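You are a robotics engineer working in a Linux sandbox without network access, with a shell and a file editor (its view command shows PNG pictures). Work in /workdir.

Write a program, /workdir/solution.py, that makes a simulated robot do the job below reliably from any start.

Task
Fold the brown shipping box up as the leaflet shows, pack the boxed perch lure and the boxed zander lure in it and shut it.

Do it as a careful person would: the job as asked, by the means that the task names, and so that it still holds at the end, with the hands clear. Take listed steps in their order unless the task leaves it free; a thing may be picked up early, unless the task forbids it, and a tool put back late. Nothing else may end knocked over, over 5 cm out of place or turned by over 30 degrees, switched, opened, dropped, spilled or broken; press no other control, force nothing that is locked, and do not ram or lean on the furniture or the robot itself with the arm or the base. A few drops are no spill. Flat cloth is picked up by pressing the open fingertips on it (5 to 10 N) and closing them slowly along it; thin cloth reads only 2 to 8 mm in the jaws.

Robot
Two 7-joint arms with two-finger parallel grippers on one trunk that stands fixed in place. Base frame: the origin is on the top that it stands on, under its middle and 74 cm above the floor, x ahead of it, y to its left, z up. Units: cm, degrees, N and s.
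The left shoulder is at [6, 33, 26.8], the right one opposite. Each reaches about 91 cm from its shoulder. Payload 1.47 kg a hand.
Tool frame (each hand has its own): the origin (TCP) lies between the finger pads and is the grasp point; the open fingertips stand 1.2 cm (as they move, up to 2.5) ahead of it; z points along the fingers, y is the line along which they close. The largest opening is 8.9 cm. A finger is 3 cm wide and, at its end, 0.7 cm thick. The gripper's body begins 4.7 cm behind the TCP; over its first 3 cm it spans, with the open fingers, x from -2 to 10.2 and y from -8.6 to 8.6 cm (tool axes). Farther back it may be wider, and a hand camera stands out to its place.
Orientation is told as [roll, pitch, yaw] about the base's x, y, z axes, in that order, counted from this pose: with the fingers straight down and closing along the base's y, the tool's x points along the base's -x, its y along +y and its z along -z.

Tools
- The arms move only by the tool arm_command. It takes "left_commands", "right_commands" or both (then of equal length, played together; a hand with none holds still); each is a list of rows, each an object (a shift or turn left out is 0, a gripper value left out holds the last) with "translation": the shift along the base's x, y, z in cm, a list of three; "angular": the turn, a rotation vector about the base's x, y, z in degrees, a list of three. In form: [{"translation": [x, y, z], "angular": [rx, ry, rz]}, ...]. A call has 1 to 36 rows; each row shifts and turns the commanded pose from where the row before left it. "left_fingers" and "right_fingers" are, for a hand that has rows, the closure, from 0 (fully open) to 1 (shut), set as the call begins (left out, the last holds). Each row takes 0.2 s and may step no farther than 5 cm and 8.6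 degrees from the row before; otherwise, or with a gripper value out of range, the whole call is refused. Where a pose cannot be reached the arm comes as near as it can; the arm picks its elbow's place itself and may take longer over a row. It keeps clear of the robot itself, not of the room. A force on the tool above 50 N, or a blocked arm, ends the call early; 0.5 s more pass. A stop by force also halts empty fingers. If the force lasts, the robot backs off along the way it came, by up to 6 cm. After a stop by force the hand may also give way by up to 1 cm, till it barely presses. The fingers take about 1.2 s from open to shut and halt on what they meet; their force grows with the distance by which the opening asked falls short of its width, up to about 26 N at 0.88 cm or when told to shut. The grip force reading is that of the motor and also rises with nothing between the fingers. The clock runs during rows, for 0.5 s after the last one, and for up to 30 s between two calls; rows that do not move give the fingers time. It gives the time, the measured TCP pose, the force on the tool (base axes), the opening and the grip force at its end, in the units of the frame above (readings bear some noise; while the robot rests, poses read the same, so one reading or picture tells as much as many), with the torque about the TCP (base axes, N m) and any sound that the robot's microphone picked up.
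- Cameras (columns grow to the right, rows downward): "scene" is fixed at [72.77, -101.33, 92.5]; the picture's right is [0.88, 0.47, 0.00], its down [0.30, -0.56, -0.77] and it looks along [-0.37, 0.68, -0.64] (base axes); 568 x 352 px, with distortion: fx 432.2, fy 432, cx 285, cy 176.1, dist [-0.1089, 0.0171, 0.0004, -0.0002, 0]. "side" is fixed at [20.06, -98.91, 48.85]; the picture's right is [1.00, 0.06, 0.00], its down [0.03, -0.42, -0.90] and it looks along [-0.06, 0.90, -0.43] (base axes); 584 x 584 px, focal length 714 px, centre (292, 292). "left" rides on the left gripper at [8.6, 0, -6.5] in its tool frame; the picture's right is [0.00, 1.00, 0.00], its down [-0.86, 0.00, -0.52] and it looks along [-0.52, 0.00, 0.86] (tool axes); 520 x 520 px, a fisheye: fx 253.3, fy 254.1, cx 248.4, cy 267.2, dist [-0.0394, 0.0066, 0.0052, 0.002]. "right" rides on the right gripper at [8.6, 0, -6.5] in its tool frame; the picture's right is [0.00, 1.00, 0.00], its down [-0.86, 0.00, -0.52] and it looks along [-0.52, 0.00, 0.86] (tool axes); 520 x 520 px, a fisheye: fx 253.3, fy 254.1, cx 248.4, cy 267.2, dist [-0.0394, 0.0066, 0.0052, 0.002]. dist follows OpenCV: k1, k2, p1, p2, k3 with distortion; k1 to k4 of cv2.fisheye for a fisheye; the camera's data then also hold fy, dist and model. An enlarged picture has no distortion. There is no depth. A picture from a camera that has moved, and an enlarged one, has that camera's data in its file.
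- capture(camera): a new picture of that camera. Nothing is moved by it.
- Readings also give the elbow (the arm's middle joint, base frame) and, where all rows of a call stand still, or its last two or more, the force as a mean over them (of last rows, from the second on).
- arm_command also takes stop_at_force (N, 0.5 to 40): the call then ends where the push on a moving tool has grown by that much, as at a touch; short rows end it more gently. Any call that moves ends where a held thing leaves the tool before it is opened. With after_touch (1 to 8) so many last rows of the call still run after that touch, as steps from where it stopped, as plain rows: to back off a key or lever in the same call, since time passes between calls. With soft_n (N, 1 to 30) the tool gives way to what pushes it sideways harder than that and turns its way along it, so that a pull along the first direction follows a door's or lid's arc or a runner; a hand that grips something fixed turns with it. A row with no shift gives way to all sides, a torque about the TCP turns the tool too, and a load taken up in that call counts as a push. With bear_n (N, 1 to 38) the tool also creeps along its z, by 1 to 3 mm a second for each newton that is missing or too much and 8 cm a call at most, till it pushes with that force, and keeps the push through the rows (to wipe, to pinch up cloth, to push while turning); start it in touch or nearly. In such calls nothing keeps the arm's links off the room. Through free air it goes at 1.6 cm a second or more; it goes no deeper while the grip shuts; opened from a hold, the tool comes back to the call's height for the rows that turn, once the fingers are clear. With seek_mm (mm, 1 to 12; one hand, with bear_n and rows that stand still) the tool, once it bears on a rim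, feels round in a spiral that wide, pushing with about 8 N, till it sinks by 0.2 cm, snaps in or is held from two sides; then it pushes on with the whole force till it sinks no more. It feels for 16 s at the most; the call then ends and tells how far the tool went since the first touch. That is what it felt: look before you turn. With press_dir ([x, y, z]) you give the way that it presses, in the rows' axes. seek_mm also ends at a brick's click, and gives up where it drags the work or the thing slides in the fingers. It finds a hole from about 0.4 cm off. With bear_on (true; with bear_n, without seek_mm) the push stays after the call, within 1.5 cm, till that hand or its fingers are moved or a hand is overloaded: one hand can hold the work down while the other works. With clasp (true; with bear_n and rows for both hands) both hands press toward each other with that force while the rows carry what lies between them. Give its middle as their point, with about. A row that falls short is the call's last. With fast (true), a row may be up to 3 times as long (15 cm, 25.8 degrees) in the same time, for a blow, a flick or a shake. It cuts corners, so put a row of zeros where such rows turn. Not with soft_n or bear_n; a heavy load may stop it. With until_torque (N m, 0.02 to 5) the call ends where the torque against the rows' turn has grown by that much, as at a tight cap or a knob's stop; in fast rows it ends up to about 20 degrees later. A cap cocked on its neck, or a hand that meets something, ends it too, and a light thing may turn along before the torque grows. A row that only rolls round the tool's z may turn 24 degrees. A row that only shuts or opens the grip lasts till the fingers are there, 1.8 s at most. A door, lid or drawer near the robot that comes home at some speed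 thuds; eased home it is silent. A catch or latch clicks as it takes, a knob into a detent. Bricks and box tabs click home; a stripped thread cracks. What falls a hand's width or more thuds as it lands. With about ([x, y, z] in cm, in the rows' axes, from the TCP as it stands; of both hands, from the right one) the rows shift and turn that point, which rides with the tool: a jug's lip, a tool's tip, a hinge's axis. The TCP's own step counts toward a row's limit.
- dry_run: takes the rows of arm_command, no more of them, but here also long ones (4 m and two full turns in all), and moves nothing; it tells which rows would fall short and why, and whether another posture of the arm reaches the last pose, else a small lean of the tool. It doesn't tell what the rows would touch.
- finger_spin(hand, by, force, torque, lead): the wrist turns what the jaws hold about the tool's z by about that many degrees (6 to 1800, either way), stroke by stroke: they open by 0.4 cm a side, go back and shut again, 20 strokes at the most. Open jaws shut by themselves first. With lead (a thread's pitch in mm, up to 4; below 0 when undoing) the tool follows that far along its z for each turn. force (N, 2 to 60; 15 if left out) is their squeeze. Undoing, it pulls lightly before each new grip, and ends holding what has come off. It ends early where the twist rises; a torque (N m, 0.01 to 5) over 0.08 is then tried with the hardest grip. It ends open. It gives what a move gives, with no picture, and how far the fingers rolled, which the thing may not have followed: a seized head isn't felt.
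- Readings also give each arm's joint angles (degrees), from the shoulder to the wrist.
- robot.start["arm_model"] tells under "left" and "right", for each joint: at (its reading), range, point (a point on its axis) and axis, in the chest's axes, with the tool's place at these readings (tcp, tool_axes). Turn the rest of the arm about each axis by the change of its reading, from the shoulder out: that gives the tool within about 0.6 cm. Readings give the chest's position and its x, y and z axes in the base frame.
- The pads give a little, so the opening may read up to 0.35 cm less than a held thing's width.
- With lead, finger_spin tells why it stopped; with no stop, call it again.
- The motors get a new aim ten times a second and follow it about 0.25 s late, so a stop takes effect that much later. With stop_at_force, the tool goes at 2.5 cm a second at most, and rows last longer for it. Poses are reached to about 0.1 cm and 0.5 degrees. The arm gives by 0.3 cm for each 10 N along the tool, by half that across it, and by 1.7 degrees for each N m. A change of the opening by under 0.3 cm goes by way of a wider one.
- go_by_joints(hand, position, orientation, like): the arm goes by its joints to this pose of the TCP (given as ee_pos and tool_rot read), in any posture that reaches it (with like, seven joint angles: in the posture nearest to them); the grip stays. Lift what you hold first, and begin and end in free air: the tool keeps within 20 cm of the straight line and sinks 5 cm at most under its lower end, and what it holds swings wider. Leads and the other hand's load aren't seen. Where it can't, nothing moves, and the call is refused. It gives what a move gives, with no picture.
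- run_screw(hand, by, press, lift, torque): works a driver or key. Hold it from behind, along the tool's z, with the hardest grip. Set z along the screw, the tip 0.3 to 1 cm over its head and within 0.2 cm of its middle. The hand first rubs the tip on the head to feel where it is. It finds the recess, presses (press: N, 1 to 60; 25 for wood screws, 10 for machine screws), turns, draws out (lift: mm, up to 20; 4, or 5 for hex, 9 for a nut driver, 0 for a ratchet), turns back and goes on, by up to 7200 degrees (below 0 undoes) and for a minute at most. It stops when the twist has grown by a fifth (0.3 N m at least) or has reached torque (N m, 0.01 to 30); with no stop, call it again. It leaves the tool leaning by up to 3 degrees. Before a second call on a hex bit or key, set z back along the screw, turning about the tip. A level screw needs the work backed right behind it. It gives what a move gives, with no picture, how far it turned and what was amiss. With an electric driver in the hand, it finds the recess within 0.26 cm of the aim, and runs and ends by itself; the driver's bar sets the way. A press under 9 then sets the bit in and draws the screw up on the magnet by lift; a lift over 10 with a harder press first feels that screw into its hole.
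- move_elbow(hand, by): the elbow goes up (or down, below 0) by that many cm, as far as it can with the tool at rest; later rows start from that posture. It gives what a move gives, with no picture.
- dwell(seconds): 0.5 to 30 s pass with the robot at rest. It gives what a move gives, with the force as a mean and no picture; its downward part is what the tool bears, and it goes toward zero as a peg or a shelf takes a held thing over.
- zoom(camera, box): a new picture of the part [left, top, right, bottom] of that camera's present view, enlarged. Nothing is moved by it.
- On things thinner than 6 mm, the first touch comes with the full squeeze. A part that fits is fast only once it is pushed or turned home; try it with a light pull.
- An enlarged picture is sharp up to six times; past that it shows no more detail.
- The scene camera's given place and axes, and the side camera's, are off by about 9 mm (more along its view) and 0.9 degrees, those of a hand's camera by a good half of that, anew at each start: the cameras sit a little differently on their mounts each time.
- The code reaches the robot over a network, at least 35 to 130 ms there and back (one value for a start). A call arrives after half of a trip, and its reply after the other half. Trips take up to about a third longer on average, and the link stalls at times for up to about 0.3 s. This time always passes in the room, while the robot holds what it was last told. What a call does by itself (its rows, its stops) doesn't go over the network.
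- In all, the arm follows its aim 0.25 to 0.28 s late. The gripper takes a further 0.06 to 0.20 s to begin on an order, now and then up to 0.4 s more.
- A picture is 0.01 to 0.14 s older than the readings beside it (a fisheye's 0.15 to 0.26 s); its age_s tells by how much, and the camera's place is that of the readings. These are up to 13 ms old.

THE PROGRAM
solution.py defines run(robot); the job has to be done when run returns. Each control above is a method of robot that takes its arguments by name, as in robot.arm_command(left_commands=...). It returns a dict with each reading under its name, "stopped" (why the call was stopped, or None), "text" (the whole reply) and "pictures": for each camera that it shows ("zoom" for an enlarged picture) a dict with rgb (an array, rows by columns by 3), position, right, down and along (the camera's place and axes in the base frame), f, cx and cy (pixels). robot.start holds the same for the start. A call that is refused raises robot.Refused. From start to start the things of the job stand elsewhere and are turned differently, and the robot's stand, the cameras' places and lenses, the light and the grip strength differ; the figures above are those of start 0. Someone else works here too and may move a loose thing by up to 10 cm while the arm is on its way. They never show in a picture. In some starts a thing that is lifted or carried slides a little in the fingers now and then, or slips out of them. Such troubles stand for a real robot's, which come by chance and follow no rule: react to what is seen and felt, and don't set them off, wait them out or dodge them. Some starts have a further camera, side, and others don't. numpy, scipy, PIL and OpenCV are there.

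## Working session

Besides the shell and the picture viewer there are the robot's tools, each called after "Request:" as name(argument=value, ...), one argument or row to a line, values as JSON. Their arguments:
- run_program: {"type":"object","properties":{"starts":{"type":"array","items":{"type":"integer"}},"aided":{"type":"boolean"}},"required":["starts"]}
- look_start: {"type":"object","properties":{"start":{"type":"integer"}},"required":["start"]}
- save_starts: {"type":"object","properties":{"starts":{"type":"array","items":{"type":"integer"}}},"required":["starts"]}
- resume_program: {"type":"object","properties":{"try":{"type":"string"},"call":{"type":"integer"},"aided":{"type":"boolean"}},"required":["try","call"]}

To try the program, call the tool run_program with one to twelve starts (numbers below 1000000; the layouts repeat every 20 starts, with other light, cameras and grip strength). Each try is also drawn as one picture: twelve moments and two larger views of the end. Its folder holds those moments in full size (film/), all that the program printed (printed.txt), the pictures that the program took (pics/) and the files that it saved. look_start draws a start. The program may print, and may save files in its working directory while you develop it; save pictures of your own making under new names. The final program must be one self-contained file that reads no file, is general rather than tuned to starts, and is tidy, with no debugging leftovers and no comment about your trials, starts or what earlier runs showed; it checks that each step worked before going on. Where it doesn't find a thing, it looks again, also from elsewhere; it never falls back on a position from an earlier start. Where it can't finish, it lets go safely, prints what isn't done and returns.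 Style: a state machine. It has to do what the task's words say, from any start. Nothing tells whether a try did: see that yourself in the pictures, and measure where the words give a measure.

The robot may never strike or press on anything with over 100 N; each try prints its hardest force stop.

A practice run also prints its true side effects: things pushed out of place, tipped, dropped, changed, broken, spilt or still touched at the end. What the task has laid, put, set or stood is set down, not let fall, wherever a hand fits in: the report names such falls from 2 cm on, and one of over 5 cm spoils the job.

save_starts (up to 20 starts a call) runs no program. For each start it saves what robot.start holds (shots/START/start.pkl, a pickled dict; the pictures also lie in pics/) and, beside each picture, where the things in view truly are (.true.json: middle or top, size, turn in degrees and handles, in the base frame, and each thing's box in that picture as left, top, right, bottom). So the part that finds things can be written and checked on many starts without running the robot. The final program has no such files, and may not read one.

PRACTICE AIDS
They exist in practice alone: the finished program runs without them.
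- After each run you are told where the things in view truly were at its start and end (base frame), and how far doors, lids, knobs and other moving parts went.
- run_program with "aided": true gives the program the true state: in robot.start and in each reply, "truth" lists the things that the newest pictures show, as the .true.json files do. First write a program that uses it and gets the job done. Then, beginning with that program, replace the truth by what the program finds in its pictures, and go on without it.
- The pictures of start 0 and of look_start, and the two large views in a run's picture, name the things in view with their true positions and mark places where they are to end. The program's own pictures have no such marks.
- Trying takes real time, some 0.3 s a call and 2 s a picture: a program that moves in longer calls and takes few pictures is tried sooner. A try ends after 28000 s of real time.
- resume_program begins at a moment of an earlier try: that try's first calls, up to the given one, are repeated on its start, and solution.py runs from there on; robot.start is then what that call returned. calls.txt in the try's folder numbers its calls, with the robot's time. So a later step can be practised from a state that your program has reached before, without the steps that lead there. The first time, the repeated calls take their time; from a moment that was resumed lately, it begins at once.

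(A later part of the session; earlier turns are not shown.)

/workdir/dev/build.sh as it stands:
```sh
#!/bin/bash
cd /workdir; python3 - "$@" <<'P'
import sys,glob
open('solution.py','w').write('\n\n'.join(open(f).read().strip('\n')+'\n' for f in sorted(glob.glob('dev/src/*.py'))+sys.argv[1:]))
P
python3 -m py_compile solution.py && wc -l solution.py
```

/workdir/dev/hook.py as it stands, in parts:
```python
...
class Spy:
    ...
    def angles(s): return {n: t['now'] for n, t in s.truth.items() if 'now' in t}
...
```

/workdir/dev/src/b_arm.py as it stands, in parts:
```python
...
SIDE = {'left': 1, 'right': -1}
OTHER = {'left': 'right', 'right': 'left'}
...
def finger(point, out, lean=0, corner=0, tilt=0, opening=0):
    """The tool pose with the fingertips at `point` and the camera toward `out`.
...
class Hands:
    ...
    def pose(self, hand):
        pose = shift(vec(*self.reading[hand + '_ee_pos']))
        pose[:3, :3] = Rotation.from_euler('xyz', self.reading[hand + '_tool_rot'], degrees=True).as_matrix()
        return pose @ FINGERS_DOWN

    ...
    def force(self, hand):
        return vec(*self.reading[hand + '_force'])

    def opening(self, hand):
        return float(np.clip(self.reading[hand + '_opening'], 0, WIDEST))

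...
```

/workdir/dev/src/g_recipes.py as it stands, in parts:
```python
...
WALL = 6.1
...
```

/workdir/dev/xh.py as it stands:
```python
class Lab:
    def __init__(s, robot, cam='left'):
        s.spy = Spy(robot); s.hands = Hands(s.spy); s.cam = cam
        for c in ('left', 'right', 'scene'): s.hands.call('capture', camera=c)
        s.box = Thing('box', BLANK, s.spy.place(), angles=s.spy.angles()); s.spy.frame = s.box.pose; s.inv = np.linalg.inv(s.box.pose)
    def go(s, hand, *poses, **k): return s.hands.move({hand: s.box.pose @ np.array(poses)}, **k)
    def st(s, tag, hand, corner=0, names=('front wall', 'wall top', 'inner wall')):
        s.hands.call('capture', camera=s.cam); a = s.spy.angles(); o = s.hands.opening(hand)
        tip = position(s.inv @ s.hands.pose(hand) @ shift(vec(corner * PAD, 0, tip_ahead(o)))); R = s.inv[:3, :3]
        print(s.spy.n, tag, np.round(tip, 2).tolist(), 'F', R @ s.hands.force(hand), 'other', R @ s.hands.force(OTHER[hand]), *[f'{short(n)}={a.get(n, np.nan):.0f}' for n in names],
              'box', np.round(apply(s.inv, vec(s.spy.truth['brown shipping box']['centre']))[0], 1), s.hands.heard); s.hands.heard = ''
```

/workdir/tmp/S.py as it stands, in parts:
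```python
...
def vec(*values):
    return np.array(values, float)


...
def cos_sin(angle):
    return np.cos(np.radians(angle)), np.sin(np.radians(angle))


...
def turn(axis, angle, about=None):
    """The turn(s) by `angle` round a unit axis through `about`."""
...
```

View /workdir/tmp/a.png

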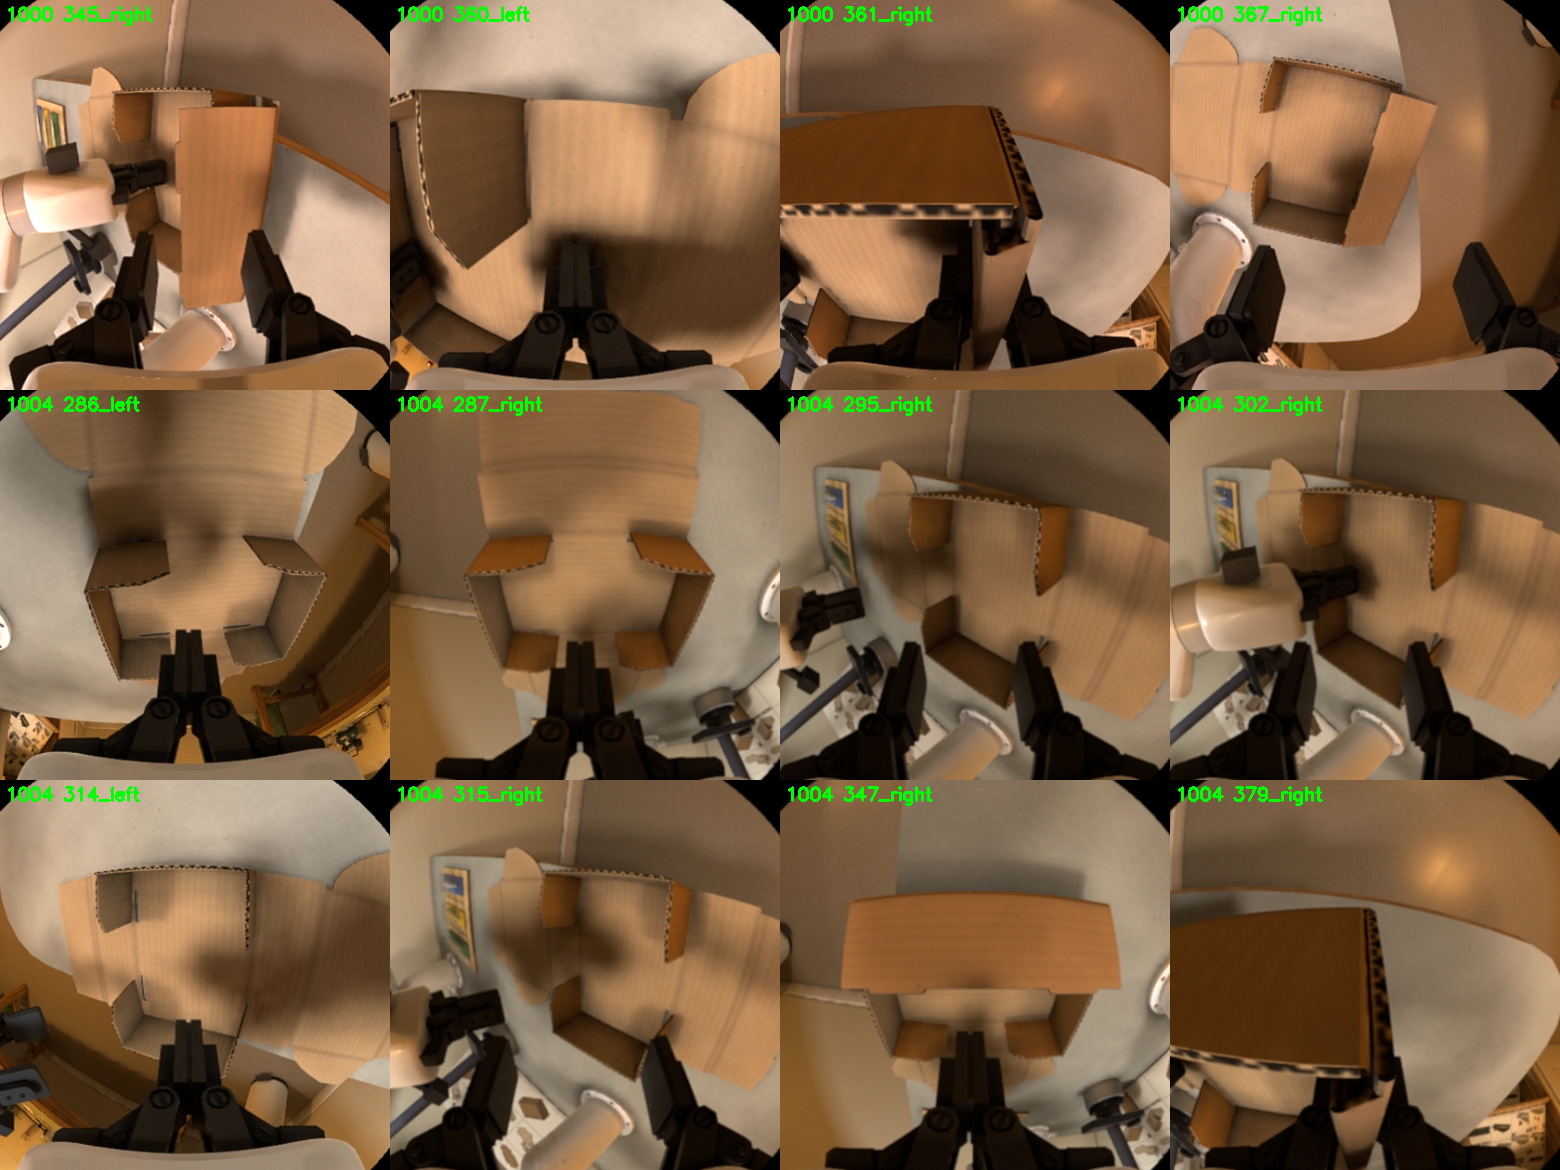

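Request:
resume_program(
  try="071_start1000",
  call=299,
  aided=true,
)

```text
start 1000: the program ran to its end; ended at 638 s after 31 calls; force stops 0; side effects: lure box front is still touched; lure box inner is still touched; lure box back is still touched; picture: runs/072_start1000/film.png
truly, at the start (base frame, cm): brown shipping box middle [17.8, -16.6, 0.2], turned 180.0 degrees; boxed perch lure middle [24.7, 21.2, 1.9], turned 1.0 degrees; brown shipping box inside top [17.8, -16.7, 0.3], turned 180.0 degrees; boxed zander lure middle [24.5, 29.8, 1.9], turned 1.0 degrees; brown shipping box left side middle [30.2, -16.6, 0.2], turned to -0.0 degrees (shut 90.0, open 0.0); brown shipping box left front ear middle [30.3, -7.3, 0.2], turned to -0.0 degrees (shut 90.0, open 0.0); order board middle [24.6, 29.0, 0.6], turned 1.0 degrees; brown shipping box left back ear middle [30.2, -25.9, 0.2], turned to 0.0 degrees (shut 90.0, open 0.0); boxed roach lure middle [24.4, 38.4, 1.9], turned 1.0 degrees; brown shipping box front wall middle [17.8, -6.8, 0.2], turned to -0.0 degrees (shut 90.0, open 0.0); brown shipping box left lid wing middle [28.9, -35.8, 0.2], turned to 0.0 degrees (shut 90.0, open 0.0); brown shipping box wall top middle [17.8, -3.5, 0.2], turned to 0.0 degrees (shut 90.0, open 0.0); brown shipping box inner wall middle [17.8, -0.1, 0.2], turned to 0.0 degrees (shut 90.0, open 0.0); brown shipping box back wall middle [17.8, -26.3, 0.2], turned to -0.0 degrees (shut 90.0, open 0.0); brown shipping box lid middle [17.7, -35.5, 0.2], turned to -0.0 degrees (shut 90.0, open 0.0)
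truly, at the end (base frame, cm): brown shipping box middle [33.2, -24.4, 11.8], turned 10.0 degrees; boxed perch lure middle [24.7, 21.2, 1.9], turned 1.0 degrees; brown shipping box inside top [33.1, -24.3, 11.9], turned 10.0 degrees; boxed zander lure middle [24.5, 29.8, 1.9], turned 1.0 degrees; brown shipping box back wall middle [31.6, -14.9, 11.0], turned to -9.7 degrees (shut 90.0, open 0.0); brown shipping box front wall middle [33.9, -31.0, 15.0], turned to 90.3 degrees (shut 90.0, open 0.0); brown shipping box inner wall middle [33.7, -30.4, 15.3], turned to 117.0 degrees (shut 90.0, open 0.0); brown shipping box right front ear middle [40.2, -29.5, 16.0], turned to 89.8 degrees (shut 90.0, open 0.0); brown shipping box wall top middle [33.4, -30.6, 18.1], turned to 62.7 degrees (shut 90.0, open 0.0); brown shipping box left back ear middle [25.2, -19.2, 13.8], turned to 87.7 degrees (shut 90.0, open 0.0); brown shipping box right back ear middle [38.0, -16.8, 15.7], turned to 85.7 degrees (shut 90.0, open 0.0); brown shipping box right side middle [42.0, -22.8, 16.2], turned to 88.0 degrees (shut 90.0, open 0.0); brown shipping box lid middle [30.3, -6.0, 9.2], turned to -0.3 degrees (shut 90.0, open 0.0); brown shipping box left front ear middle [27.4, -31.8, 14.1], turned to 89.8 degrees (shut 90.0, open 0.0); brown shipping box left side middle [23.5, -26.1, 13.5], turned to 88.0 degrees (shut 90.0, open 0.0); brown shipping box left lid wing middle [19.3, -7.6, 7.6], turned to 0.3 degrees (shut 90.0, open 0.0)
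truly, parts that move: brown shipping box left side turns from 90 (shut) to 0 (open) degrees: -0 at the start, -0 to 147.1 on the way, 88 at the end; brown shipping box left front ear turns from 90 (shut) to 0 (open) degrees: -0 at the start, -27.9 to 150.1 on the way, 89.8 at the end; brown shipping box left back ear turns from 90 (shut) to 0 (open) degrees: 0 at the start, -27.9 to 153.1 on the way, 87.7 at the end; brown shipping box front wall turns from 90 (shut) to 0 (open) degrees: -0 at the start, -0 to 90.5 on the way, 90.3 at the end; brown shipping box left lid wing turns from 90 (shut) to 0 (open) degrees: 0 at the start, 0 to 0.3 on the way, 0.3 at the end; brown shipping box wall top turns from 90 (shut) to 0 (open) degrees: 0 at the start, -0.1 to 68.5 on the way, 62.7 at the end; brown shipping box inner wall turns from 90 (shut) to 0 (open) degrees: 0 at the start, 0 to 117 on the way, 117 at the end; brown shipping box back wall turns from 90 (shut) to 0 (open) degrees: -0 at the start, -9.7 to 0.8 on the way, -9.7 at the end
right way 1.0 u 2.5 box [ 33.2 -24.3  10. ] {'back wall': 0.1, 'left back ear': 87.7, 'right back ear': 85.8, 'inner wall': 43.2, 'wall top': 37.9, 'left side': 85.2, 'right side': 86.1, 'front wall': 49.0, 'right front ear': 87.6, 'lid': -0.1, 'left front ear': 86.5, 'left wing': 0.3}
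start offset from true [-0.2  0.4  0. ]
4 start o4.49 g0.1 [2.31, -10.6, 12.52] F [-0.   0.5  0.6] other [-2.1  7.8 24.2] fw=49 wt=38 iw=43 box [0.  0.  0.1] 
6 down o4.49 g0.1 [2.49, -10.96, 5.84] F [ 0.6 -0.   0.5] other [-2.1  6.5 22.8] fw=49 wt=39 iw=44 box [0.  0.  0.1] 
8 in o4.52 g0.6 [2.48, -5.43, 5.85] F [-1.2 -1.5  1.1] other [-1.5  6.5 22. ] fw=85 wt=40 iw=46 box [0.  0.  0.1] 
10 upright o4.52 g1.2 [2.51, -4.76, 1.6] F [ 0.7 -0.2 -0.2] other [-3.4  5.9 21.9] fw=88 wt=59 iw=85 box [0.  0.  0.1] 
12 low o4.52 g1.5 [2.42, -6.28, 0.7] F [ 1.9  4.8 -2.9] other [-0.9  2.7 21.5] fw=89 wt=60 iw=100 box [-0.  -0.2  0.2] 
14 pinch o0.94 g28.0 [2.4, -6.64, 0.53] F [-0.8 -4.9 -0.4] other [-0.8  2.1 21.1] fw=90 wt=65 iw=115 box [-0.1 -0.3  0.2] 
16 wait o0.94 g27.8 [2.41, -6.62, 0.53] F [ 2.5 -4.5 -0.2] other [-0.6  2.8 21.7] fw=90 wt=65 iw=115 box [-0.1 -0.3  0.2] 
19 let up o0.91 g28.3 [2.48, -6.42, 0.58] F [ 0.4  1.  -0.1] other [-0.3 -0.2  0.4] fw=90 wt=65 iw=115 box [-0.  -0.1  0.3] 
21 load o0.91 g27.7 [2.59, -6.43, 0.38] F [-2.  -1.3  8.7] other [ 0.5  0.4 -0.1] fw=90 wt=65 iw=115 box [ 0.1 -0.1  0.2] 
23 open o3.10 g1.0 [2.57, -6.42, 0.42] F [-0.5  0.4  0.9] other [ 0.1  1.  -0.4] fw=89 wt=57 iw=102 box [ 0.1 -1.   0.2] 
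25 up o3.10 g1.3 [2.44, -6.39, 8.03] F [ 0.4 -0.9  0.7] other [ 0.2 -0.  -0.5] fw=89 wt=56 iw=103 box [ 0.1 -1.2  6. ] 
27 shut o0.91 g27.2 [2.39, -6.39, 6.94] F [-0.1 -0.5 -1.1] other [ 0.1 -0.6 -0.1] fw=90 wt=63 iw=117 box [-0.  -0.1  5.9] 
29 press o0.91 g27.9 [2.49, -6.4, 5.77] F [ 0.7  0.3 -0.8] other [ 0.4  0.1 -0.7] fw=90 wt=63 iw=116 box [0.  0.  4.8] 
31 end o0.91 g27.6 [2.41, -6.41, 12.9] F [ 0.4  0.7 -3.7] other [-0.2  0.1  2.6] fw=90 wt=63 iw=117 box [-0.  -0.1 11.8]
```

```bash
cd /workdir; grep -h "measure fw" runs/06[5-9]*/log.txt | awk '{print $5,$7,$9}' | sed 's/[-0-9]*\///g' | sort | uniq -c | sort -k2,2n -k3,3n | awk '$2<80{printf "%s:(%s %s %s) ",$1,$2,$3,$4}'
cat > dev/x6.py <<'E'
def run(robot):
    L = Lab(robot); H = L.hands; w = max(SIDE, key=H.opening); h = OTHER[w]; L.cam = h
    P = L.inv @ H.pose(w); way = np.sign(P[0, 0]); u = 2.5 * np.sign(P[0, 3]); H.shut[w] = False
    def astride(r, z, lean):
        tip = vec(u, -6.65 - r, z); return turn(X, lean, tip) @ finger(tip + 2.25 * Y, way * X, opening=4.5)
    def at(z): return finger(vec(u, -6.3, z), way * X)
    r = 2 + WALL * cos_sin(L.box.angles['front wall'])[0]
    def st(tag): L.st(f'{tag} o{H.opening(w):.2f} g{H.reading[w + "_gripper_force"]}', w)
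    L.go(w, astride(r, 4.3, 42), step=1, stop_at_force=6)
    L.go(w, astride(0.3, 4.3, 42), astride(0.3, 3.6, 28), astride(0.3, 1.5, 0), step=0.4, angle=3)
    L.go(w, at(0.7), step=0.3, rest=2)
    L.go(w, at(0.7), opening={w: 0}, rest=4); st('pinch')
    L.go(w, at(0.7), opening={w: 1.4}, rest=3); st('ease')
    L.go(w, at(2.2), step=0.3, rest=2); st('up')
    L.go(w, at(2.2), opening={w: 0}, rest=3); st('pinch')
    for z in (1.8, 1.4, 1.1, .8, .5):
        L.go(w, at(z), step=0.15, rest=3); st(f'down {z}')
        if H.force(w)[2] > 36: break
    L.go(w, at(z), opening={w: 0.6}, rest=4); st('light')
    L.go(w, at(0.3), step=0.15, rest=3); st('down')
    L.go(w, at(0.3), opening={w: 1.4}, rest=4); st('ease')
    L.go(w, at(0.7), opening={w: 3}, rest=4); st('open')
E
dev/build.sh dev/hook.py dev/xh.py dev/x6.py
```

```text
2:(0 0 -0) 2:(2 -1 -1) 2:(42 57 24) 1:(45 57 24) 1:(50 56 24) 3:(50 57 25) 5:(50 57 24) 8:(50 57 23) 1:(51 57 23) 3:(51 57 25) 4:(51 57 26) 8:(51 57 24) 1:(52 57 24) 1:(52 57 25) 2345 solution.py
```

Request:
resume_program(
  try="071_start1000",
  call=299,
  aided=true,
)

```text
start 1000: the program ran to its end; ended at 642 s after 32 calls; force stops 0; side effects: lure box is still touched; lure box inner is still touched; picture: runs/073_start1000/film.png
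truly, at the start (base frame, cm): brown shipping box middle [17.8, -16.6, 0.2], turned 180.0 degrees; boxed perch lure middle [24.7, 21.2, 1.9], turned 1.0 degrees; brown shipping box inside top [17.8, -16.7, 0.3], turned 180.0 degrees; boxed zander lure middle [24.5, 29.8, 1.9], turned 1.0 degrees; brown shipping box left side middle [30.2, -16.6, 0.2], turned to -0.0 degrees (shut 90.0, open 0.0); brown shipping box left front ear middle [30.3, -7.3, 0.2], turned to -0.0 degrees (shut 90.0, open 0.0); order board middle [24.6, 29.0, 0.6], turned 1.0 degrees; brown shipping box left back ear middle [30.2, -25.9, 0.2], turned to 0.0 degrees (shut 90.0, open 0.0); boxed roach lure middle [24.4, 38.4, 1.9], turned 1.0 degrees; brown shipping box front wall middle [17.8, -6.8, 0.2], turned to -0.0 degrees (shut 90.0, open 0.0); brown shipping box left lid wing middle [28.9, -35.8, 0.2], turned to 0.0 degrees (shut 90.0, open 0.0); brown shipping box wall top middle [17.8, -3.5, 0.2], turned to 0.0 degrees (shut 90.0, open 0.0); brown shipping box inner wall middle [17.8, -0.1, 0.2], turned to 0.0 degrees (shut 90.0, open 0.0); brown shipping box back wall middle [17.8, -26.3, 0.2], turned to -0.0 degrees (shut 90.0, open 0.0); brown shipping box lid middle [17.7, -35.5, 0.2], turned to -0.0 degrees (shut 90.0, open 0.0)
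truly, at the end (base frame, cm): brown shipping box middle [33.3, -24.5, 0.1], turned 10.0 degrees; boxed perch lure middle [24.7, 21.2, 1.9], turned 1.0 degrees; brown shipping box inside top [33.3, -24.4, 0.3], turned 10.0 degrees; boxed zander lure middle [24.5, 29.8, 1.9], turned 1.0 degrees; brown shipping box front wall middle [34.5, -31.1, 3.2], turned to 89.3 degrees (shut 90.0, open 0.0); brown shipping box inner wall middle [34.3, -29.9, 3.7], turned to 107.6 degrees (shut 90.0, open 0.0); brown shipping box wall top middle [34.4, -30.8, 6.4], turned to 59.5 degrees (shut 90.0, open 0.0); brown shipping box right front ear middle [40.9, -29.6, 3.3], turned to 89.6 degrees (shut 90.0, open 0.0); brown shipping box back wall middle [31.7, -14.9, 0.2], turned to 0.2 degrees (shut 90.0, open 0.0); brown shipping box left back ear middle [25.8, -19.3, 3.3], turned to 87.7 degrees (shut 90.0, open 0.0); brown shipping box right back ear middle [38.7, -17.0, 3.3], turned to 85.8 degrees (shut 90.0, open 0.0); brown shipping box left front ear middle [28.0, -31.9, 3.3], turned to 89.6 degrees (shut 90.0, open 0.0); brown shipping box right side middle [42.7, -22.9, 3.2], turned to 88.6 degrees (shut 90.0, open 0.0); brown shipping box left side middle [24.0, -26.1, 3.2], turned to 88.6 degrees (shut 90.0, open 0.0); brown shipping box lid middle [30.1, -5.9, 0.2], turned to -0.2 degrees (shut 90.0, open 0.0); brown shipping box left lid wing middle [19.0, -7.5, 0.2], turned to 0.3 degrees (shut 90.0, open 0.0)
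truly, parts that move: brown shipping box left side turns from 90 (shut) to 0 (open) degrees: -0 at the start, -0 to 88.8 on the way, 88.6 at the end; brown shipping box left front ear turns from 90 (shut) to 0 (open) degrees: -0 at the start, -0 to 90 on the way, 89.6 at the end; brown shipping box left back ear turns from 90 (shut) to 0 (open) degrees: 0 at the start, 0 to 87.7 on the way, 87.7 at the end; brown shipping box front wall turns from 90 (shut) to 0 (open) degrees: -0 at the start, -0 to 90.4 on the way, 89.3 at the end; brown shipping box left lid wing turns from 90 (shut) to 0 (open) degrees: 0 at the start, 0 to 0.3 on the way, 0.3 at the end; brown shipping box wall top turns from 90 (shut) to 0 (open) degrees: 0 at the start, 0 to 66.3 on the way, 59.5 at the end; brown shipping box inner wall turns from 90 (shut) to 0 (open) degrees: 0 at the start, 0 to 118.8 on the way, 107.6 at the end; brown shipping box back wall turns from 90 (shut) to 0 (open) degrees: -0 at the start, -0 to 0.4 on the way, 0.2 at the end
8 pinch o0.94 g27.4 [2.48, -6.63, 0.56] F [ 1.2 -4.3  0.2] other [-2.2  3.1 23.1] fw=90 wt=65 iw=115 box [-0.1 -0.3  0.2] 
10 ease o1.45 g0.5 [2.47, -6.37, 0.65] F [-0.7  1.3 -0.8] other [-2.1  2.2 21.9] fw=90 wt=64 iw=111 box [ 0.  -0.3  0.1] 
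12 up o1.51 g1.5 [2.39, -6.35, 2.03] F [-0.7  0.5 -0.3] other [-2.3  1.6 20.3] fw=90 wt=60 iw=112 box [ 0.  -0.3  0.1] 
14 pinch o0.91 g16.8 [2.47, -6.57, 2.11] F [-1.5 -5.1 -2.4] other [-0.8  2.5 21.5] fw=90 wt=61 iw=119 box [ 0.1 -0.2  0.2] 
16 down 1.8 o0.91 g16.6 [2.48, -6.56, 2.08] F [-3.3 -4.3  6.8] other [-0.7  2.3 21.8] fw=90 wt=61 iw=119 box [ 0.1 -0.2  0.1] 
18 down 1.4 o0.91 g16.3 [2.5, -6.56, 2.07] F [-9.4 -3.1 18.7] other [-1.3  2.  21.3] fw=90 wt=61 iw=118 box [ 0.1 -0.2  0.1] 
20 down 1.1 o0.91 g16.7 [2.56, -6.57, 1.91] F [-10.3  -3.3  23. ] other [-1.4  2.8 20.8] fw=90 wt=62 iw=118 box [ 0.1 -0.2  0.1] 
22 down 0.8 o0.91 g16.6 [2.67, -6.57, 1.71] F [-9.  -3.3 23.6] other [-0.9  2.1 21.4] fw=90 wt=63 iw=117 box [ 0.1 -0.2  0.1] 
24 down 0.5 o0.91 g16.6 [2.78, -6.57, 1.43] F [-7.  -2.8 22.9] other [-1.3  2.2 20.8] fw=90 wt=65 iw=115 box [ 0.1 -0.2  0.1] 
26 light o0.91 g17.2 [2.78, -6.58, 1.43] F [ 0.9 -0.9 -1.3] other [-0.1  1.8 21.5] fw=90 wt=65 iw=115 box [ 0.1 -0.2  0.1] 
28 down o0.91 g16.9 [2.85, -6.58, 1.21] F [-5.4 -2.3 23.8] other [-1.6  1.7 20.7] fw=90 wt=66 iw=114 box [ 0.1 -0.2  0.1] 
30 ease o1.52 g0.4 [2.87, -6.55, 1.22] F [-0.3  2.8  1.2] other [-0.6  1.5 20.8] fw=90 wt=64 iw=112 box [ 0.1 -0.2  0.1] 
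32 open o3.01 g0.4 [2.55, -6.36, 0.77] F [3.6 0.3 3. ] other [-1.2  2.4 21.8] fw=89 wt=60 iw=108 box [ 0.1 -0.2  0.1]
```

```bash
cd /workdir/dev; ls; ls src; wc -l src/*.py; cat src/g_recipes.py
```

```text
build.sh
dry.py
ds.sh
e1.py
e10.py
e11.py
e12.py
e13.py
e14.py
e15.py
e16.py
e17.py
e18.py
e19.py
e2.py
e20.py
e21.py
e22.py
e23.py
e24.py
e25.py
e26.py
e3.py
e4.py
e5.py
e6.py
e7.py
e8.py
e9.py
ed.py
f1.py
f2.py
f3.py
f4.py
f5.py
f6.py
fake.py
g1.py
g2.py
g3.py
hook.py
ik.py
k1.py
kin.py
lay.py
lg.sh
lib.py
looks.py
mk.sh
mkonly.sh
mkroom.py
offline.py
p1.py
p10.py
p11.py
p12.py
p13.py
p14.py
p15.py
p2.py
p3.py
p4.py
p5.py
p6.py
p7.py
p8.py
p9.py
q1.py
q2.py
r1.py
r2.py
r3.py
r4.py
rebuild.py
s1.py
show.py
sim.py
sm.sh
src
survey.py
t1.py
t2.py
t3.py
t_.py
v1.py
v10.py
v11.py
v2.py
v3.py
v4.py
v5.py
v6.py
v7.py
v8.py
v9.py
vis0.py
w1.py
w10.py
w11.py
w2.py
w3.py
w4.py
w5.py
w6.py
w7.py
w8.py
w9.py
x1.py
x2.py
x3.py
x4.py
x5.py
x6.py
xadj.py
xh.py
a_geometry.py
b_arm.py
c_room.py
d_things.py
e_sight.py
f_survey.py
g_recipes.py
h_planner.py
i_job.py
   152 src/a_geometry.py
   268 src/b_arm.py
   102 src/c_room.py
   124 src/d_things.py
   349 src/e_sight.py
    64 src/f_survey.py
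   381 src/g_recipes.py
   328 src/h_planner.py
   420 src/i_job.py
  2188 total
# ---------------------------------------------------------------- how each step is done
# A recipe tells a crew its poses in the axes of the thing worked on. It is rehearsed first and then played.

WORKER, HELPER = 'worker', 'helper'
WALL = 6.1
GRIP_DEPTH = 1.4
DRAG_SHARE = 0.7

# Grips on a lure's case: (cm off its middle, slant along it). Only the first lets the fingers pass between the back ears.
GRIPS = [(0, 0), (0, -18), (-4.5, 0), (-4.5, -18), (0, 15), (4.5, 0), (-4.5, -30)]


def backed(pose, distance=12):
    return pose @ shift(-distance * Z)


def beside(hinge, out, tilt=0):
    """Poses of an upright finger with a corner of its tip `r` out from a hinge and `z` above the table."""
    return lambda r, z, lean=0, corner=-1: finger(hinge + r * out + z * Z, out, lean, corner, tilt)


def on_panel(angle, reach):
    """Where the underside of a folded panel is, `reach` from its hinge: (out, up)."""
    c, s = cos_sin(angle)
    return reach * c + 0.15 * s, 0.15 + reach * s - 0.15 * c


def holding(x, y, camera, lean=np.zeros(3)):
    """A finger that holds the card down at (x, y); `lean` is a level vector as long as the hand's angle from upright."""
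    point = vec(x, y, 0.3)
    return turn(np.cross(Z, unit(lean)), length(lean), point) @ finger(point, camera)


def lift_by_edge(crew, at, out, width, start, end, preload, tighten):
    """Presses a fingertip against a panel's edge and takes it up along its arc, from `start` to `end` degrees."""
    r, rise = width * vec(*cos_sin(max(start, 0)))
    crew.lower(WORKER, at(r + 0.8, 0.6))
    crew.work(at(r + 0.8, -0.9), step=0.1, stop_at_force=2)
    level = -0.9 + crew.shortfall()[2] + max(rise - 1.5, 0)
    r -= 0.2
    for _ in range(5):
        crew.work(at(r, level - 0.03), step=0.2, rest=2)
        missing = preload - crew.push(out)
        if missing < 1.5:
            break
        r -= np.clip(missing / 25, 0.1, 0.5)
    radius, first = math.hypot(r, rise), math.atan2(rise, r)
    angles = np.degrees(first + np.r_[0.21:2.6:0.21, 2.85:radius:0.33] / radius)
    arc = [on_panel(angle, radius - np.interp(angle, (0, 56, 85), (0, tighten, 0)))
           for angle in [*angles[angles < end - 1], end]]
    crew.work(*[at(r, level - rise + z) for r, z in arc])


def crease(crew, panel, hinge, out, width, top, force, holder, tilt):
    """Raises a panel and bends it on to `top` degrees; the card springs back by some two fifths of that."""
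    at, start, reach = beside(hinge, out, tilt), crew.angle(panel), 0.7 * width
    crew.begin(at(width + 1.5, 10), backed(holder))
    crew.hold(holder, force)
    if start < 38:
        # The fingertip ends wedged on the cut edge, and has to let go before it can push the panel's face.
        lift_by_edge(crew, at, out, width, start, 85, preload=12, tighten=0.3)
        crew.work(at(1, width + 1.3), at(width + 0.6, width + 1.3), step=0.8)
    crew.lower(WORKER, at(width + 0.6, 0.45 * width))
    arc = [at(*on_panel(angle, reach), 8 * (angle - 90) / (top - 90)) for angle in np.linspace(90, top, 8)]
    crew.work(at(0.6 * width, 0.45 * width), at(0.25 * width, reach), *arc, step=0.6)
    crew.wait(4)
    crew.work(*arc[-2::-1], at(1, reach), at(2.5, 5), at(2.5, 9), at(-1, 13), step=1.5)
    crew.let_up(holder)


def fold_ear(crew, u, v, holder, spin):
    """Sweeps an ear inward, then sets its side upright again."""
    def side(r, z):
        return beside(9.4 * u * X, u * X)(r, z) @ turn(Z, spin)

    def at(x, y, z=0.7):
        return finger(vec(u * x, v * (y + 0.63), z), u * X, tilt=-22 * u * v) @ turn(Z, spin)

    def behind(angle):
        along, inward = on_panel(angle, 4.3)
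        return at(9.55 - inward - PAD, 6.3 + along)

    crew.begin(at(16.5, 9.5, 9), backed(holder))
    crew.hold(holder, 22)
    crew.lower(WORKER, at(16.5, 9.5))
    crew.work(at(12, 10.2), at(10, 10.4), at(8.2, 9.9), at(6.8, 8.6), *map(behind, np.linspace(90, 154, 7)), step=1)
    crew.wait(4)
    crew.work(*map(behind, np.linspace(140, 80, 5)), at(4.5, 8.5, 9), side(2.5, 10), side(2.5, 4), step=1.4)
    crew.work(side(-0.3, 4), step=1, rest=6)
    crew.work(side(2, 4), side(3, 12), step=1.5)
    crew.let_up(holder)


def roll_front(crew, u, holder):
    """Raises the front wall and rolls the inner wall over the ears; let go, the strip springs half way out again."""
    at = beside(vec(u, -6.65, 0), -Y)

    def rolling(angle):
        reach = np.interp(angle, (0, 45, 90, 120, 150), (4, 3.2, 4.2, 5, 5.75))
        lean = np.interp(angle, (0, 45, 90, 120, 150), (0, 0, 30, 27, 13))
        c, s = cos_sin(angle)
        gap = 0.15 + PAD * abs(cos_sin(lean + angle - 90)[1])
        return at(-0.7 - reach * s + gap * c, 6.25 + reach * c + gap * s, lean, corner=0)

    crew.begin(at(14.3, 10), backed(holder))
    crew.hold(holder, 34)
    lift_by_edge(crew, at, -Y, 12.8, crew.angle('front wall'), 55, preload=11, tighten=0.25)
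    crew.work(at(6.3, 9.8), at(4.5, 9.5), at(3, 10), at(0.1, 10), step=0.6, rest=2)
    crew.work(*map(rolling, np.linspace(0, 150, 21)), step=0.5, angle=4)
    crew.wait(4)
    crew.work(*map(rolling, (135, 120, 105, 90)), at(-1, 13, 10, corner=0), step=1)
    crew.let_up(holder)


def lock_front(crew, u, way, holder):
    """Takes the curled strip between the jaws, stands it up, squeezes it and presses the tabs into their slots."""
    def astride(r, z, lean):
        tip = vec(u, -6.65 - r, z)
        return turn(X, lean, tip) @ finger(tip + 2.25 * Y, way * X, opening=4.5)

    def at(z):
        return finger(vec(u, -6.3, z), way * X)

    r = 2 + WALL * cos_sin(crew.angle('front wall'))[0]
    way_in = [astride(r, 4.3, 42), astride(0.3, 4.3, 42), astride(0.3, 3.6, 28), astride(0.3, 1.5, 0)]
    crew.begin(astride(r, 11, 42), backed(holder), opening=4.5)
    crew.hold(holder, 22)
    crew.lower(WORKER, way_in[0])
    crew.work(*way_in[1:], step=0.4, angle=3)
    crew.work(at(0.7), step=0.3, rest=2)
    try:
        crew.pinch(at(0.7), 0.6, 1.3)
    except Setback:
        # The strip would catch on jaws that rose straight up, and lift the box.
        crew.work(*way_in[::-1], opening=4.5, step=0.4, angle=3)
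        raise
    crew.let_up(holder)
    # Opened under load, the pads draw the inner wall down, so that its tabs dip into the slots.
    crew.work(at(0), step=0.15, rest=2)
    crew.work(at(0), opening=3, rest=4)
    crew.work(at(8))
    crew.work(at(7), opening=0, rest=3)
    crew.work(at(5.8), step=0.15, rest=3)
    crew.work(at(13))


def raise_back(crew, u, holder):
    """Takes the lid by a wing and swings it up with the back wall; the wing pivots a little between the pads."""
    start = max(crew.angle('back wall'), 0)

    def at(angle, back=0):
        pinch = apply(turn(X, angle, vec(0, 6.65, 0.15)), vec((8.97 * u, 18.9, 3.3)))[0]
        return backed(finger(pinch, -Y, 0.75 * angle - 20), back - 1.8)

    crew.begin(at(start, 11), backed(holder), opening=2.6)
    crew.hold(holder, 22)
    crew.lower(WORKER, at(start))
    crew.pinch(at(start), 0.1, 0.8)
    crew.work(*map(at, np.linspace(start, 88, 22)))
    crew.wait(4)
    crew.work(*map(at, np.linspace(88, 52, 8)))
    crew.work(at(52), opening=2.6, rest=3)
    crew.work(at(52, 12))
    crew.let_up(holder)


def shut_lid(crew, tilt):
    """One hand backs the front wall while the other brings the lid over; the first then tucks the flap in and presses."""
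    def front(y, z, lean):
        return finger(vec(0, y, z), -Y, lean, corner=-1, tilt=-0.4 * tilt, opening=3)

    def under(wall, lid, lean, reach=3.8):
        y, z = WALL * vec(*cos_sin(wall)) + on_panel(wall + lid, reach)
        return finger(vec(0, 6.65 + y, z), Y, lean, corner=-1, tilt=tilt)

    def over(lid):
        return under(90, lid, max(28 - 0.4 * lid, 0))

    def on_flap(lid, flap, reach, gap=0):
        y, z = 12.25 * vec(*cos_sin(90 + lid)) + on_panel(90 + lid + flap, reach)
        return front(6.65 + y - gap, WALL + z, 5)

    low, flap = min(crew.angle('back wall'), 45) - 11, crew.angle('flap')
    crew.begin(shift(vec(0, 3, 10)) @ under(low, 0, 42, 14), front(-8.5, 12, 25), opening=0, helper_opening=3)
    crew.lower(HELPER, front(-8, 4.8, 25))
    crew.move({HELPER: [front(-6.85, 4.8, 25)]}, step=0.5)
    crew.work(under(low, 0, 42, 14), under(low + 2, 0, 42, 10.5), step=1.5)
    crew.work(under(45, 0, 42, 10.5), under(55, 0, 42, 9.5), under(65, 0, 42, 7), under(75, 1, 38, 4.5),
              under(83, 2, 33), under(90, 3, 28), step=0.8, rest=2)
    crew.work(*map(over, np.linspace(6, 60, 17)), step=0.3, rest=8)
    crew.move({HELPER: [front(-10, 5.5, 22), front(-10, 11, 12), on_flap(60, flap - 15, 4.2, 1), on_flap(60, flap, 4.2)]},
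              step=1.5, angle=5, rest=2)
    tuck = [(60, 88, 4.1), (60, 98, 3.9), (60, 110, 3.7), (63, 110, 3.5), (66, 109, 3.3), (70, 106, 3), (73, 103, 2.7)]
    crew.move({WORKER: [over(lid) for lid, _, _ in tuck] + [over(77)], HELPER: [on_flap(*each) for each in tuck]},
              step=0.2, rest=2)
    crew.move({HELPER: [front(-6.6, 7.6, 8), front(-6.6, 12.5, 8), front(-4.4, 12.5, 8)]}, step=1)
    crew.move({HELPER: [front(-4.4, 9, 8)]}, step=0.4, rest=2)
    crew.work(shift(vec(0, 2, 6)) @ over(77), shift(vec(0, 4, 10)) @ over(77), step=1)
    crew.move({HELPER: [front(-4.4, 6.3, 8)]}, step=0.2)
    crew.wait(4)
    crew.move({HELPER: [front(-4.4, 7.3, 8)]}, step=0.2)
    crew.move({HELPER: [front(-6, 16, 8)]}, step=1.5)


def case_grip(way, grip):
    """The pose of a hand that grips across a case, with the camera one `way` along it."""
    offset, slant = grip
    return finger(vec(way * offset, 0, CASE[2] - GRIP_DEPTH + abs(slant) / 55), way * X, slant, opening=CASE[1])


def pick_case(crew, way, grip):
    pose = case_grip(way, grip)
    crew.begin(shift(9 * Z) @ pose, opening=6.8)
    crew.lower(WORKER, pose)
    crew.pinch(pose, CASE[1] - 0.6, CASE[1] + 0.6)
    crew.work(shift(6 * Z) @ pose, step=1)


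def put_case(crew, way, edge=CASE[1] / 2, lean=0, ahead=0, grip=GRIPS[0], slid=0):
    """Sets a case down on its back edge, the hand leaning clear of the front wall or of the case before it.

    It comes down `ahead` of its place, to miss the nearer wall.
    """
    def at(y, z, lean=lean):
        return shift(vec(-slid, y, z)) @ turn(X, -lean) @ shift(-CASE[1] / 2 * Y) @ case_grip(way, grip)

    crew.begin(at(edge - ahead, 9, 0))
    crew.work(at(edge - ahead, 7.5), angle=4)
    crew.lower(WORKER, at(edge - ahead, 4))
    crew.work(at(edge - ahead, 1.4), at(edge, 0.9), at(edge, -0.5), step=0.15, stop_at_force=2)
    down = shift(crew.shortfall()) @ at(edge, -0.5)
    crew.work(down, opening=CASE[1] + 0.8, rest=4)
    crew.work(backed(down, 3), step=0.5)
    crew.work(backed(down, 8), at(edge, 14, 0))


def either_way(recipe, **details):
    return [partial(recipe, way=way, **details) for way in (1, -1)]


def handles(box):
    """The grips on each upright wall by which the box can be slid; failing those, on an upright wing."""
    walls = [('inner wall', 0, -6.3, X), *((f'{side} side', 9.4 * u, 0, Y) for side, u in ACROSS.items())]
    wings = [(f'{side} wing', 8.97 * u, 20.6, Y) for side, u in ACROSS.items()]
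    walls, wings = ({panel: [finger(vec(x, y, 3.1), way * along) for way in (1, -1)]
                     for panel, x, y, along in panels if 75 < box.angles.get(panel, 0) < 105} for panels in (walls, wings))
    return walls or wings


def slide_box(crew, grip, way):
    """Takes the box by a raised wall and slides it over the table through the poses of `way`."""
    crew.begin(backed(grip, 9), opening=3.6)
    crew.lower(WORKER, grip)
    crew.pinch(grip, 0.1, 1.3)
    crew.work(*way @ grip, step=1.6, angle=6, rest=2)
    crew.work(way[-1] @ grip, opening=3.6, rest=3)
    crew.work(way[-1] @ backed(grip, 11))


def drag_blank(crew, press, offset):
    """Draws the flat blank along under a fingertip, which gains on it as it goes."""
    end = shift(offset / DRAG_SHARE) @ press
    crew.begin(backed(press))
    crew.lower(WORKER, backed(press, 0.9))
    crew.land(WORKER, press, 8)
    crew.stands_on(end)
    crew.work(end, step=0.6, bear_n=8)
    crew.work(backed(end, 13))


def stand_by(crew, pose, helper=None):
    crew.begin(*[pose, helper][:1 + (helper is not None)], opening=WIDEST, helper_opening=WIDEST)


@dataclass
class Step:
    """A step, the recipes that can do it and the angles that it should leave.

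    It is done when the angles are within `limits` and its `sound` was heard; `states` are the angles that a try may leave.
    """
    name: str
    recipes: list
    leaves: dict = field(default_factory=dict)
    limits: dict = field(default_factory=dict)
    states: list = ()
    sound: str = ''
    lure: str = None
    hands: tuple = tuple(SIDE)


def swept(panel, low=0, step=5):
    return [{panel: angle} for angle in range(low, 111, step)]


def sideways_creases(u, y, **details):
    """Ways to crease a panel at the box's side, with the hands leaning apart or alike to suit where the arms come from."""
    ways = [(holding(-5 * u, y, -u * X, -10 * u * X), 0)]
    for v in (1, -1):
        ways += [(holding(-2.5 * u, y, -v * Y, 14 * v * Y), 15 * u * v),
                 (holding(-4.2 * u, y, -v * Y, -14 * v * Y), 15 * u * v),
                 (holding(-4.2 * u, y, -v * Y, 14 * v * Y), 0)]
    return [partial(crease, out=u * X, holder=holder, tilt=tilt, **details) for holder, tilt in ways]


def side_step(side, u):
    panel = f'{side} side'
    recipes = sideways_creases(u, 0, panel=panel, hinge=9.4 * u * X, width=WALL, top=158, force=22)
    leaves = {panel: 88, **{f'{side} {end} ear': -24 for end in ALONG}}
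    return Step(f'raise the {panel}', recipes, leaves, {panel: (78, 110)}, swept(panel))


def ear_step(side, end):
    panel, u, v = f'{side} {end} ear', ACROSS[side], ALONG[end]
    ways = [(holding(-5 * u, 0, -u * X, -10 * u * X), 0), (holding(-5.3 * u, -1.3 * v, -u * X, vec(-2 * u, 12 * v, 0)), 0),
            (holding(-3 * u, -10.5 * v, v * Y), 180), (holding(3 * u, -10.5 * v, -v * Y, -14 * v * Y), 180)]
    recipes = [partial(fold_ear, u=u, v=v, holder=holder, spin=spin) for holder, spin in ways]
    return Step(f'fold the {panel} in', recipes, {panel: 87}, {panel: (75, 110)}, swept(panel, -30))


def strip(wall, curl):
    return {'front wall': wall, 'wall top': curl, 'inner wall': curl}


LOCKED = {'front wall': 90, 'wall top': 82, 'inner wall': 98}
STRIP_STATES = [LOCKED, strip(88, 75), *(strip(wall, curl) for wall in range(0, 78, 7) for curl in range(0, 61, 12))]


def roll_step():
    recipes = [partial(roll_front, u=u, holder=holder) for u in (1, -1)
               for holder in (holding(-1.5 * u, 3.2, Y, vec(-8 * u, 12, 0)), holding(-u, 4, -u * X, 20 * Y))]
    return Step('roll the front wall over', recipes, strip(45, 50), {'inner wall': (30, 125)}, STRIP_STATES)


def lock_step():
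    recipes = [partial(lock_front, u=2.5 * u, way=way, holder=holder) for u in (1, -1) for way in (1, -1)
               for holder in (holding(-u, 4.6, -u * X, 22 * Y), holding(-3 * u, 3, Y, vec(-6 * u, 10, 0)))]
    limits = {'front wall': (80, 100), 'inner wall': (70, 125)}
    return Step('lock the front wall', recipes, LOCKED, limits, STRIP_STATES, 'click')


def wing_step(side, u):
    panel = f'{side} wing'
    recipes = sideways_creases(u, 20, panel=panel, hinge=vec(8.97 * u, 20.85, 0), width=5.28, top=162, force=26)
    return Step(f'crease the {panel}', recipes, {panel: 92}, {panel: (80, 115)}, swept(panel))


def flap_step():
    recipes = [partial(crease, panel='flap', hinge=vec(-2 * u, 25.05, 0), out=Y, width=5.25, top=138, force=30,
                       holder=holder, tilt=0)
               for u in (1, -1) for holder in (holding(0.5 * u, 16.5, u * X, -18 * Y), holding(0, 16.5, -Y, -22 * Y))]
    return Step('crease the flap', recipes, {'flap': 77}, {'flap': (60, 115)}, swept('flap'))


def back_step():
    recipes = [partial(raise_back, u=u, holder=holder) for u in (1, -1)
               for holder in (holding(-3 * u, -2, -Y, vec(-6 * u, -6, 0)), holding(-3 * u, -2.3, Y, -12 * Y))]
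    return Step('raise the back wall', recipes, {'back wall': 39}, {'back wall': (28, 110)}, swept('back wall', step=3))


def pack_step(lure, **place):
    return Step(f'pack the {lure} lure', either_way(put_case, **place), lure=lure)


def shut_step():
    leaves = {'back wall': 89, 'lid': 91, 'flap': 88}
    states = [{'back wall': wall, 'lid': lid, 'flap': 80} for wall in range(34, 95, 5) for lid in range(0, 85, 6)]
    return Step('shut the lid', [partial(shut_lid, tilt=tilt) for tilt in (0, 20, -20)], leaves,
                {'lid': (84, 100), 'back wall': (80, 98)}, [leaves, *states])


def stages():
    """The job's stages in their order; the steps within a stage may come in any order."""
    return [[side_step(side, u) for side, u in ACROSS.items()],
            [ear_step(side, end) for side in ACROSS for end in ALONG],
            [roll_step()],
            [lock_step()],
            [*(wing_step(side, u) for side, u in ACROSS.items()), flap_step()],
            [back_step()],
            [pack_step('perch', edge=-0.4, lean=20, ahead=-0.6)],
            [pack_step('zander', edge=5.5, lean=15, ahead=0.4)],
            [shut_step()]]
```

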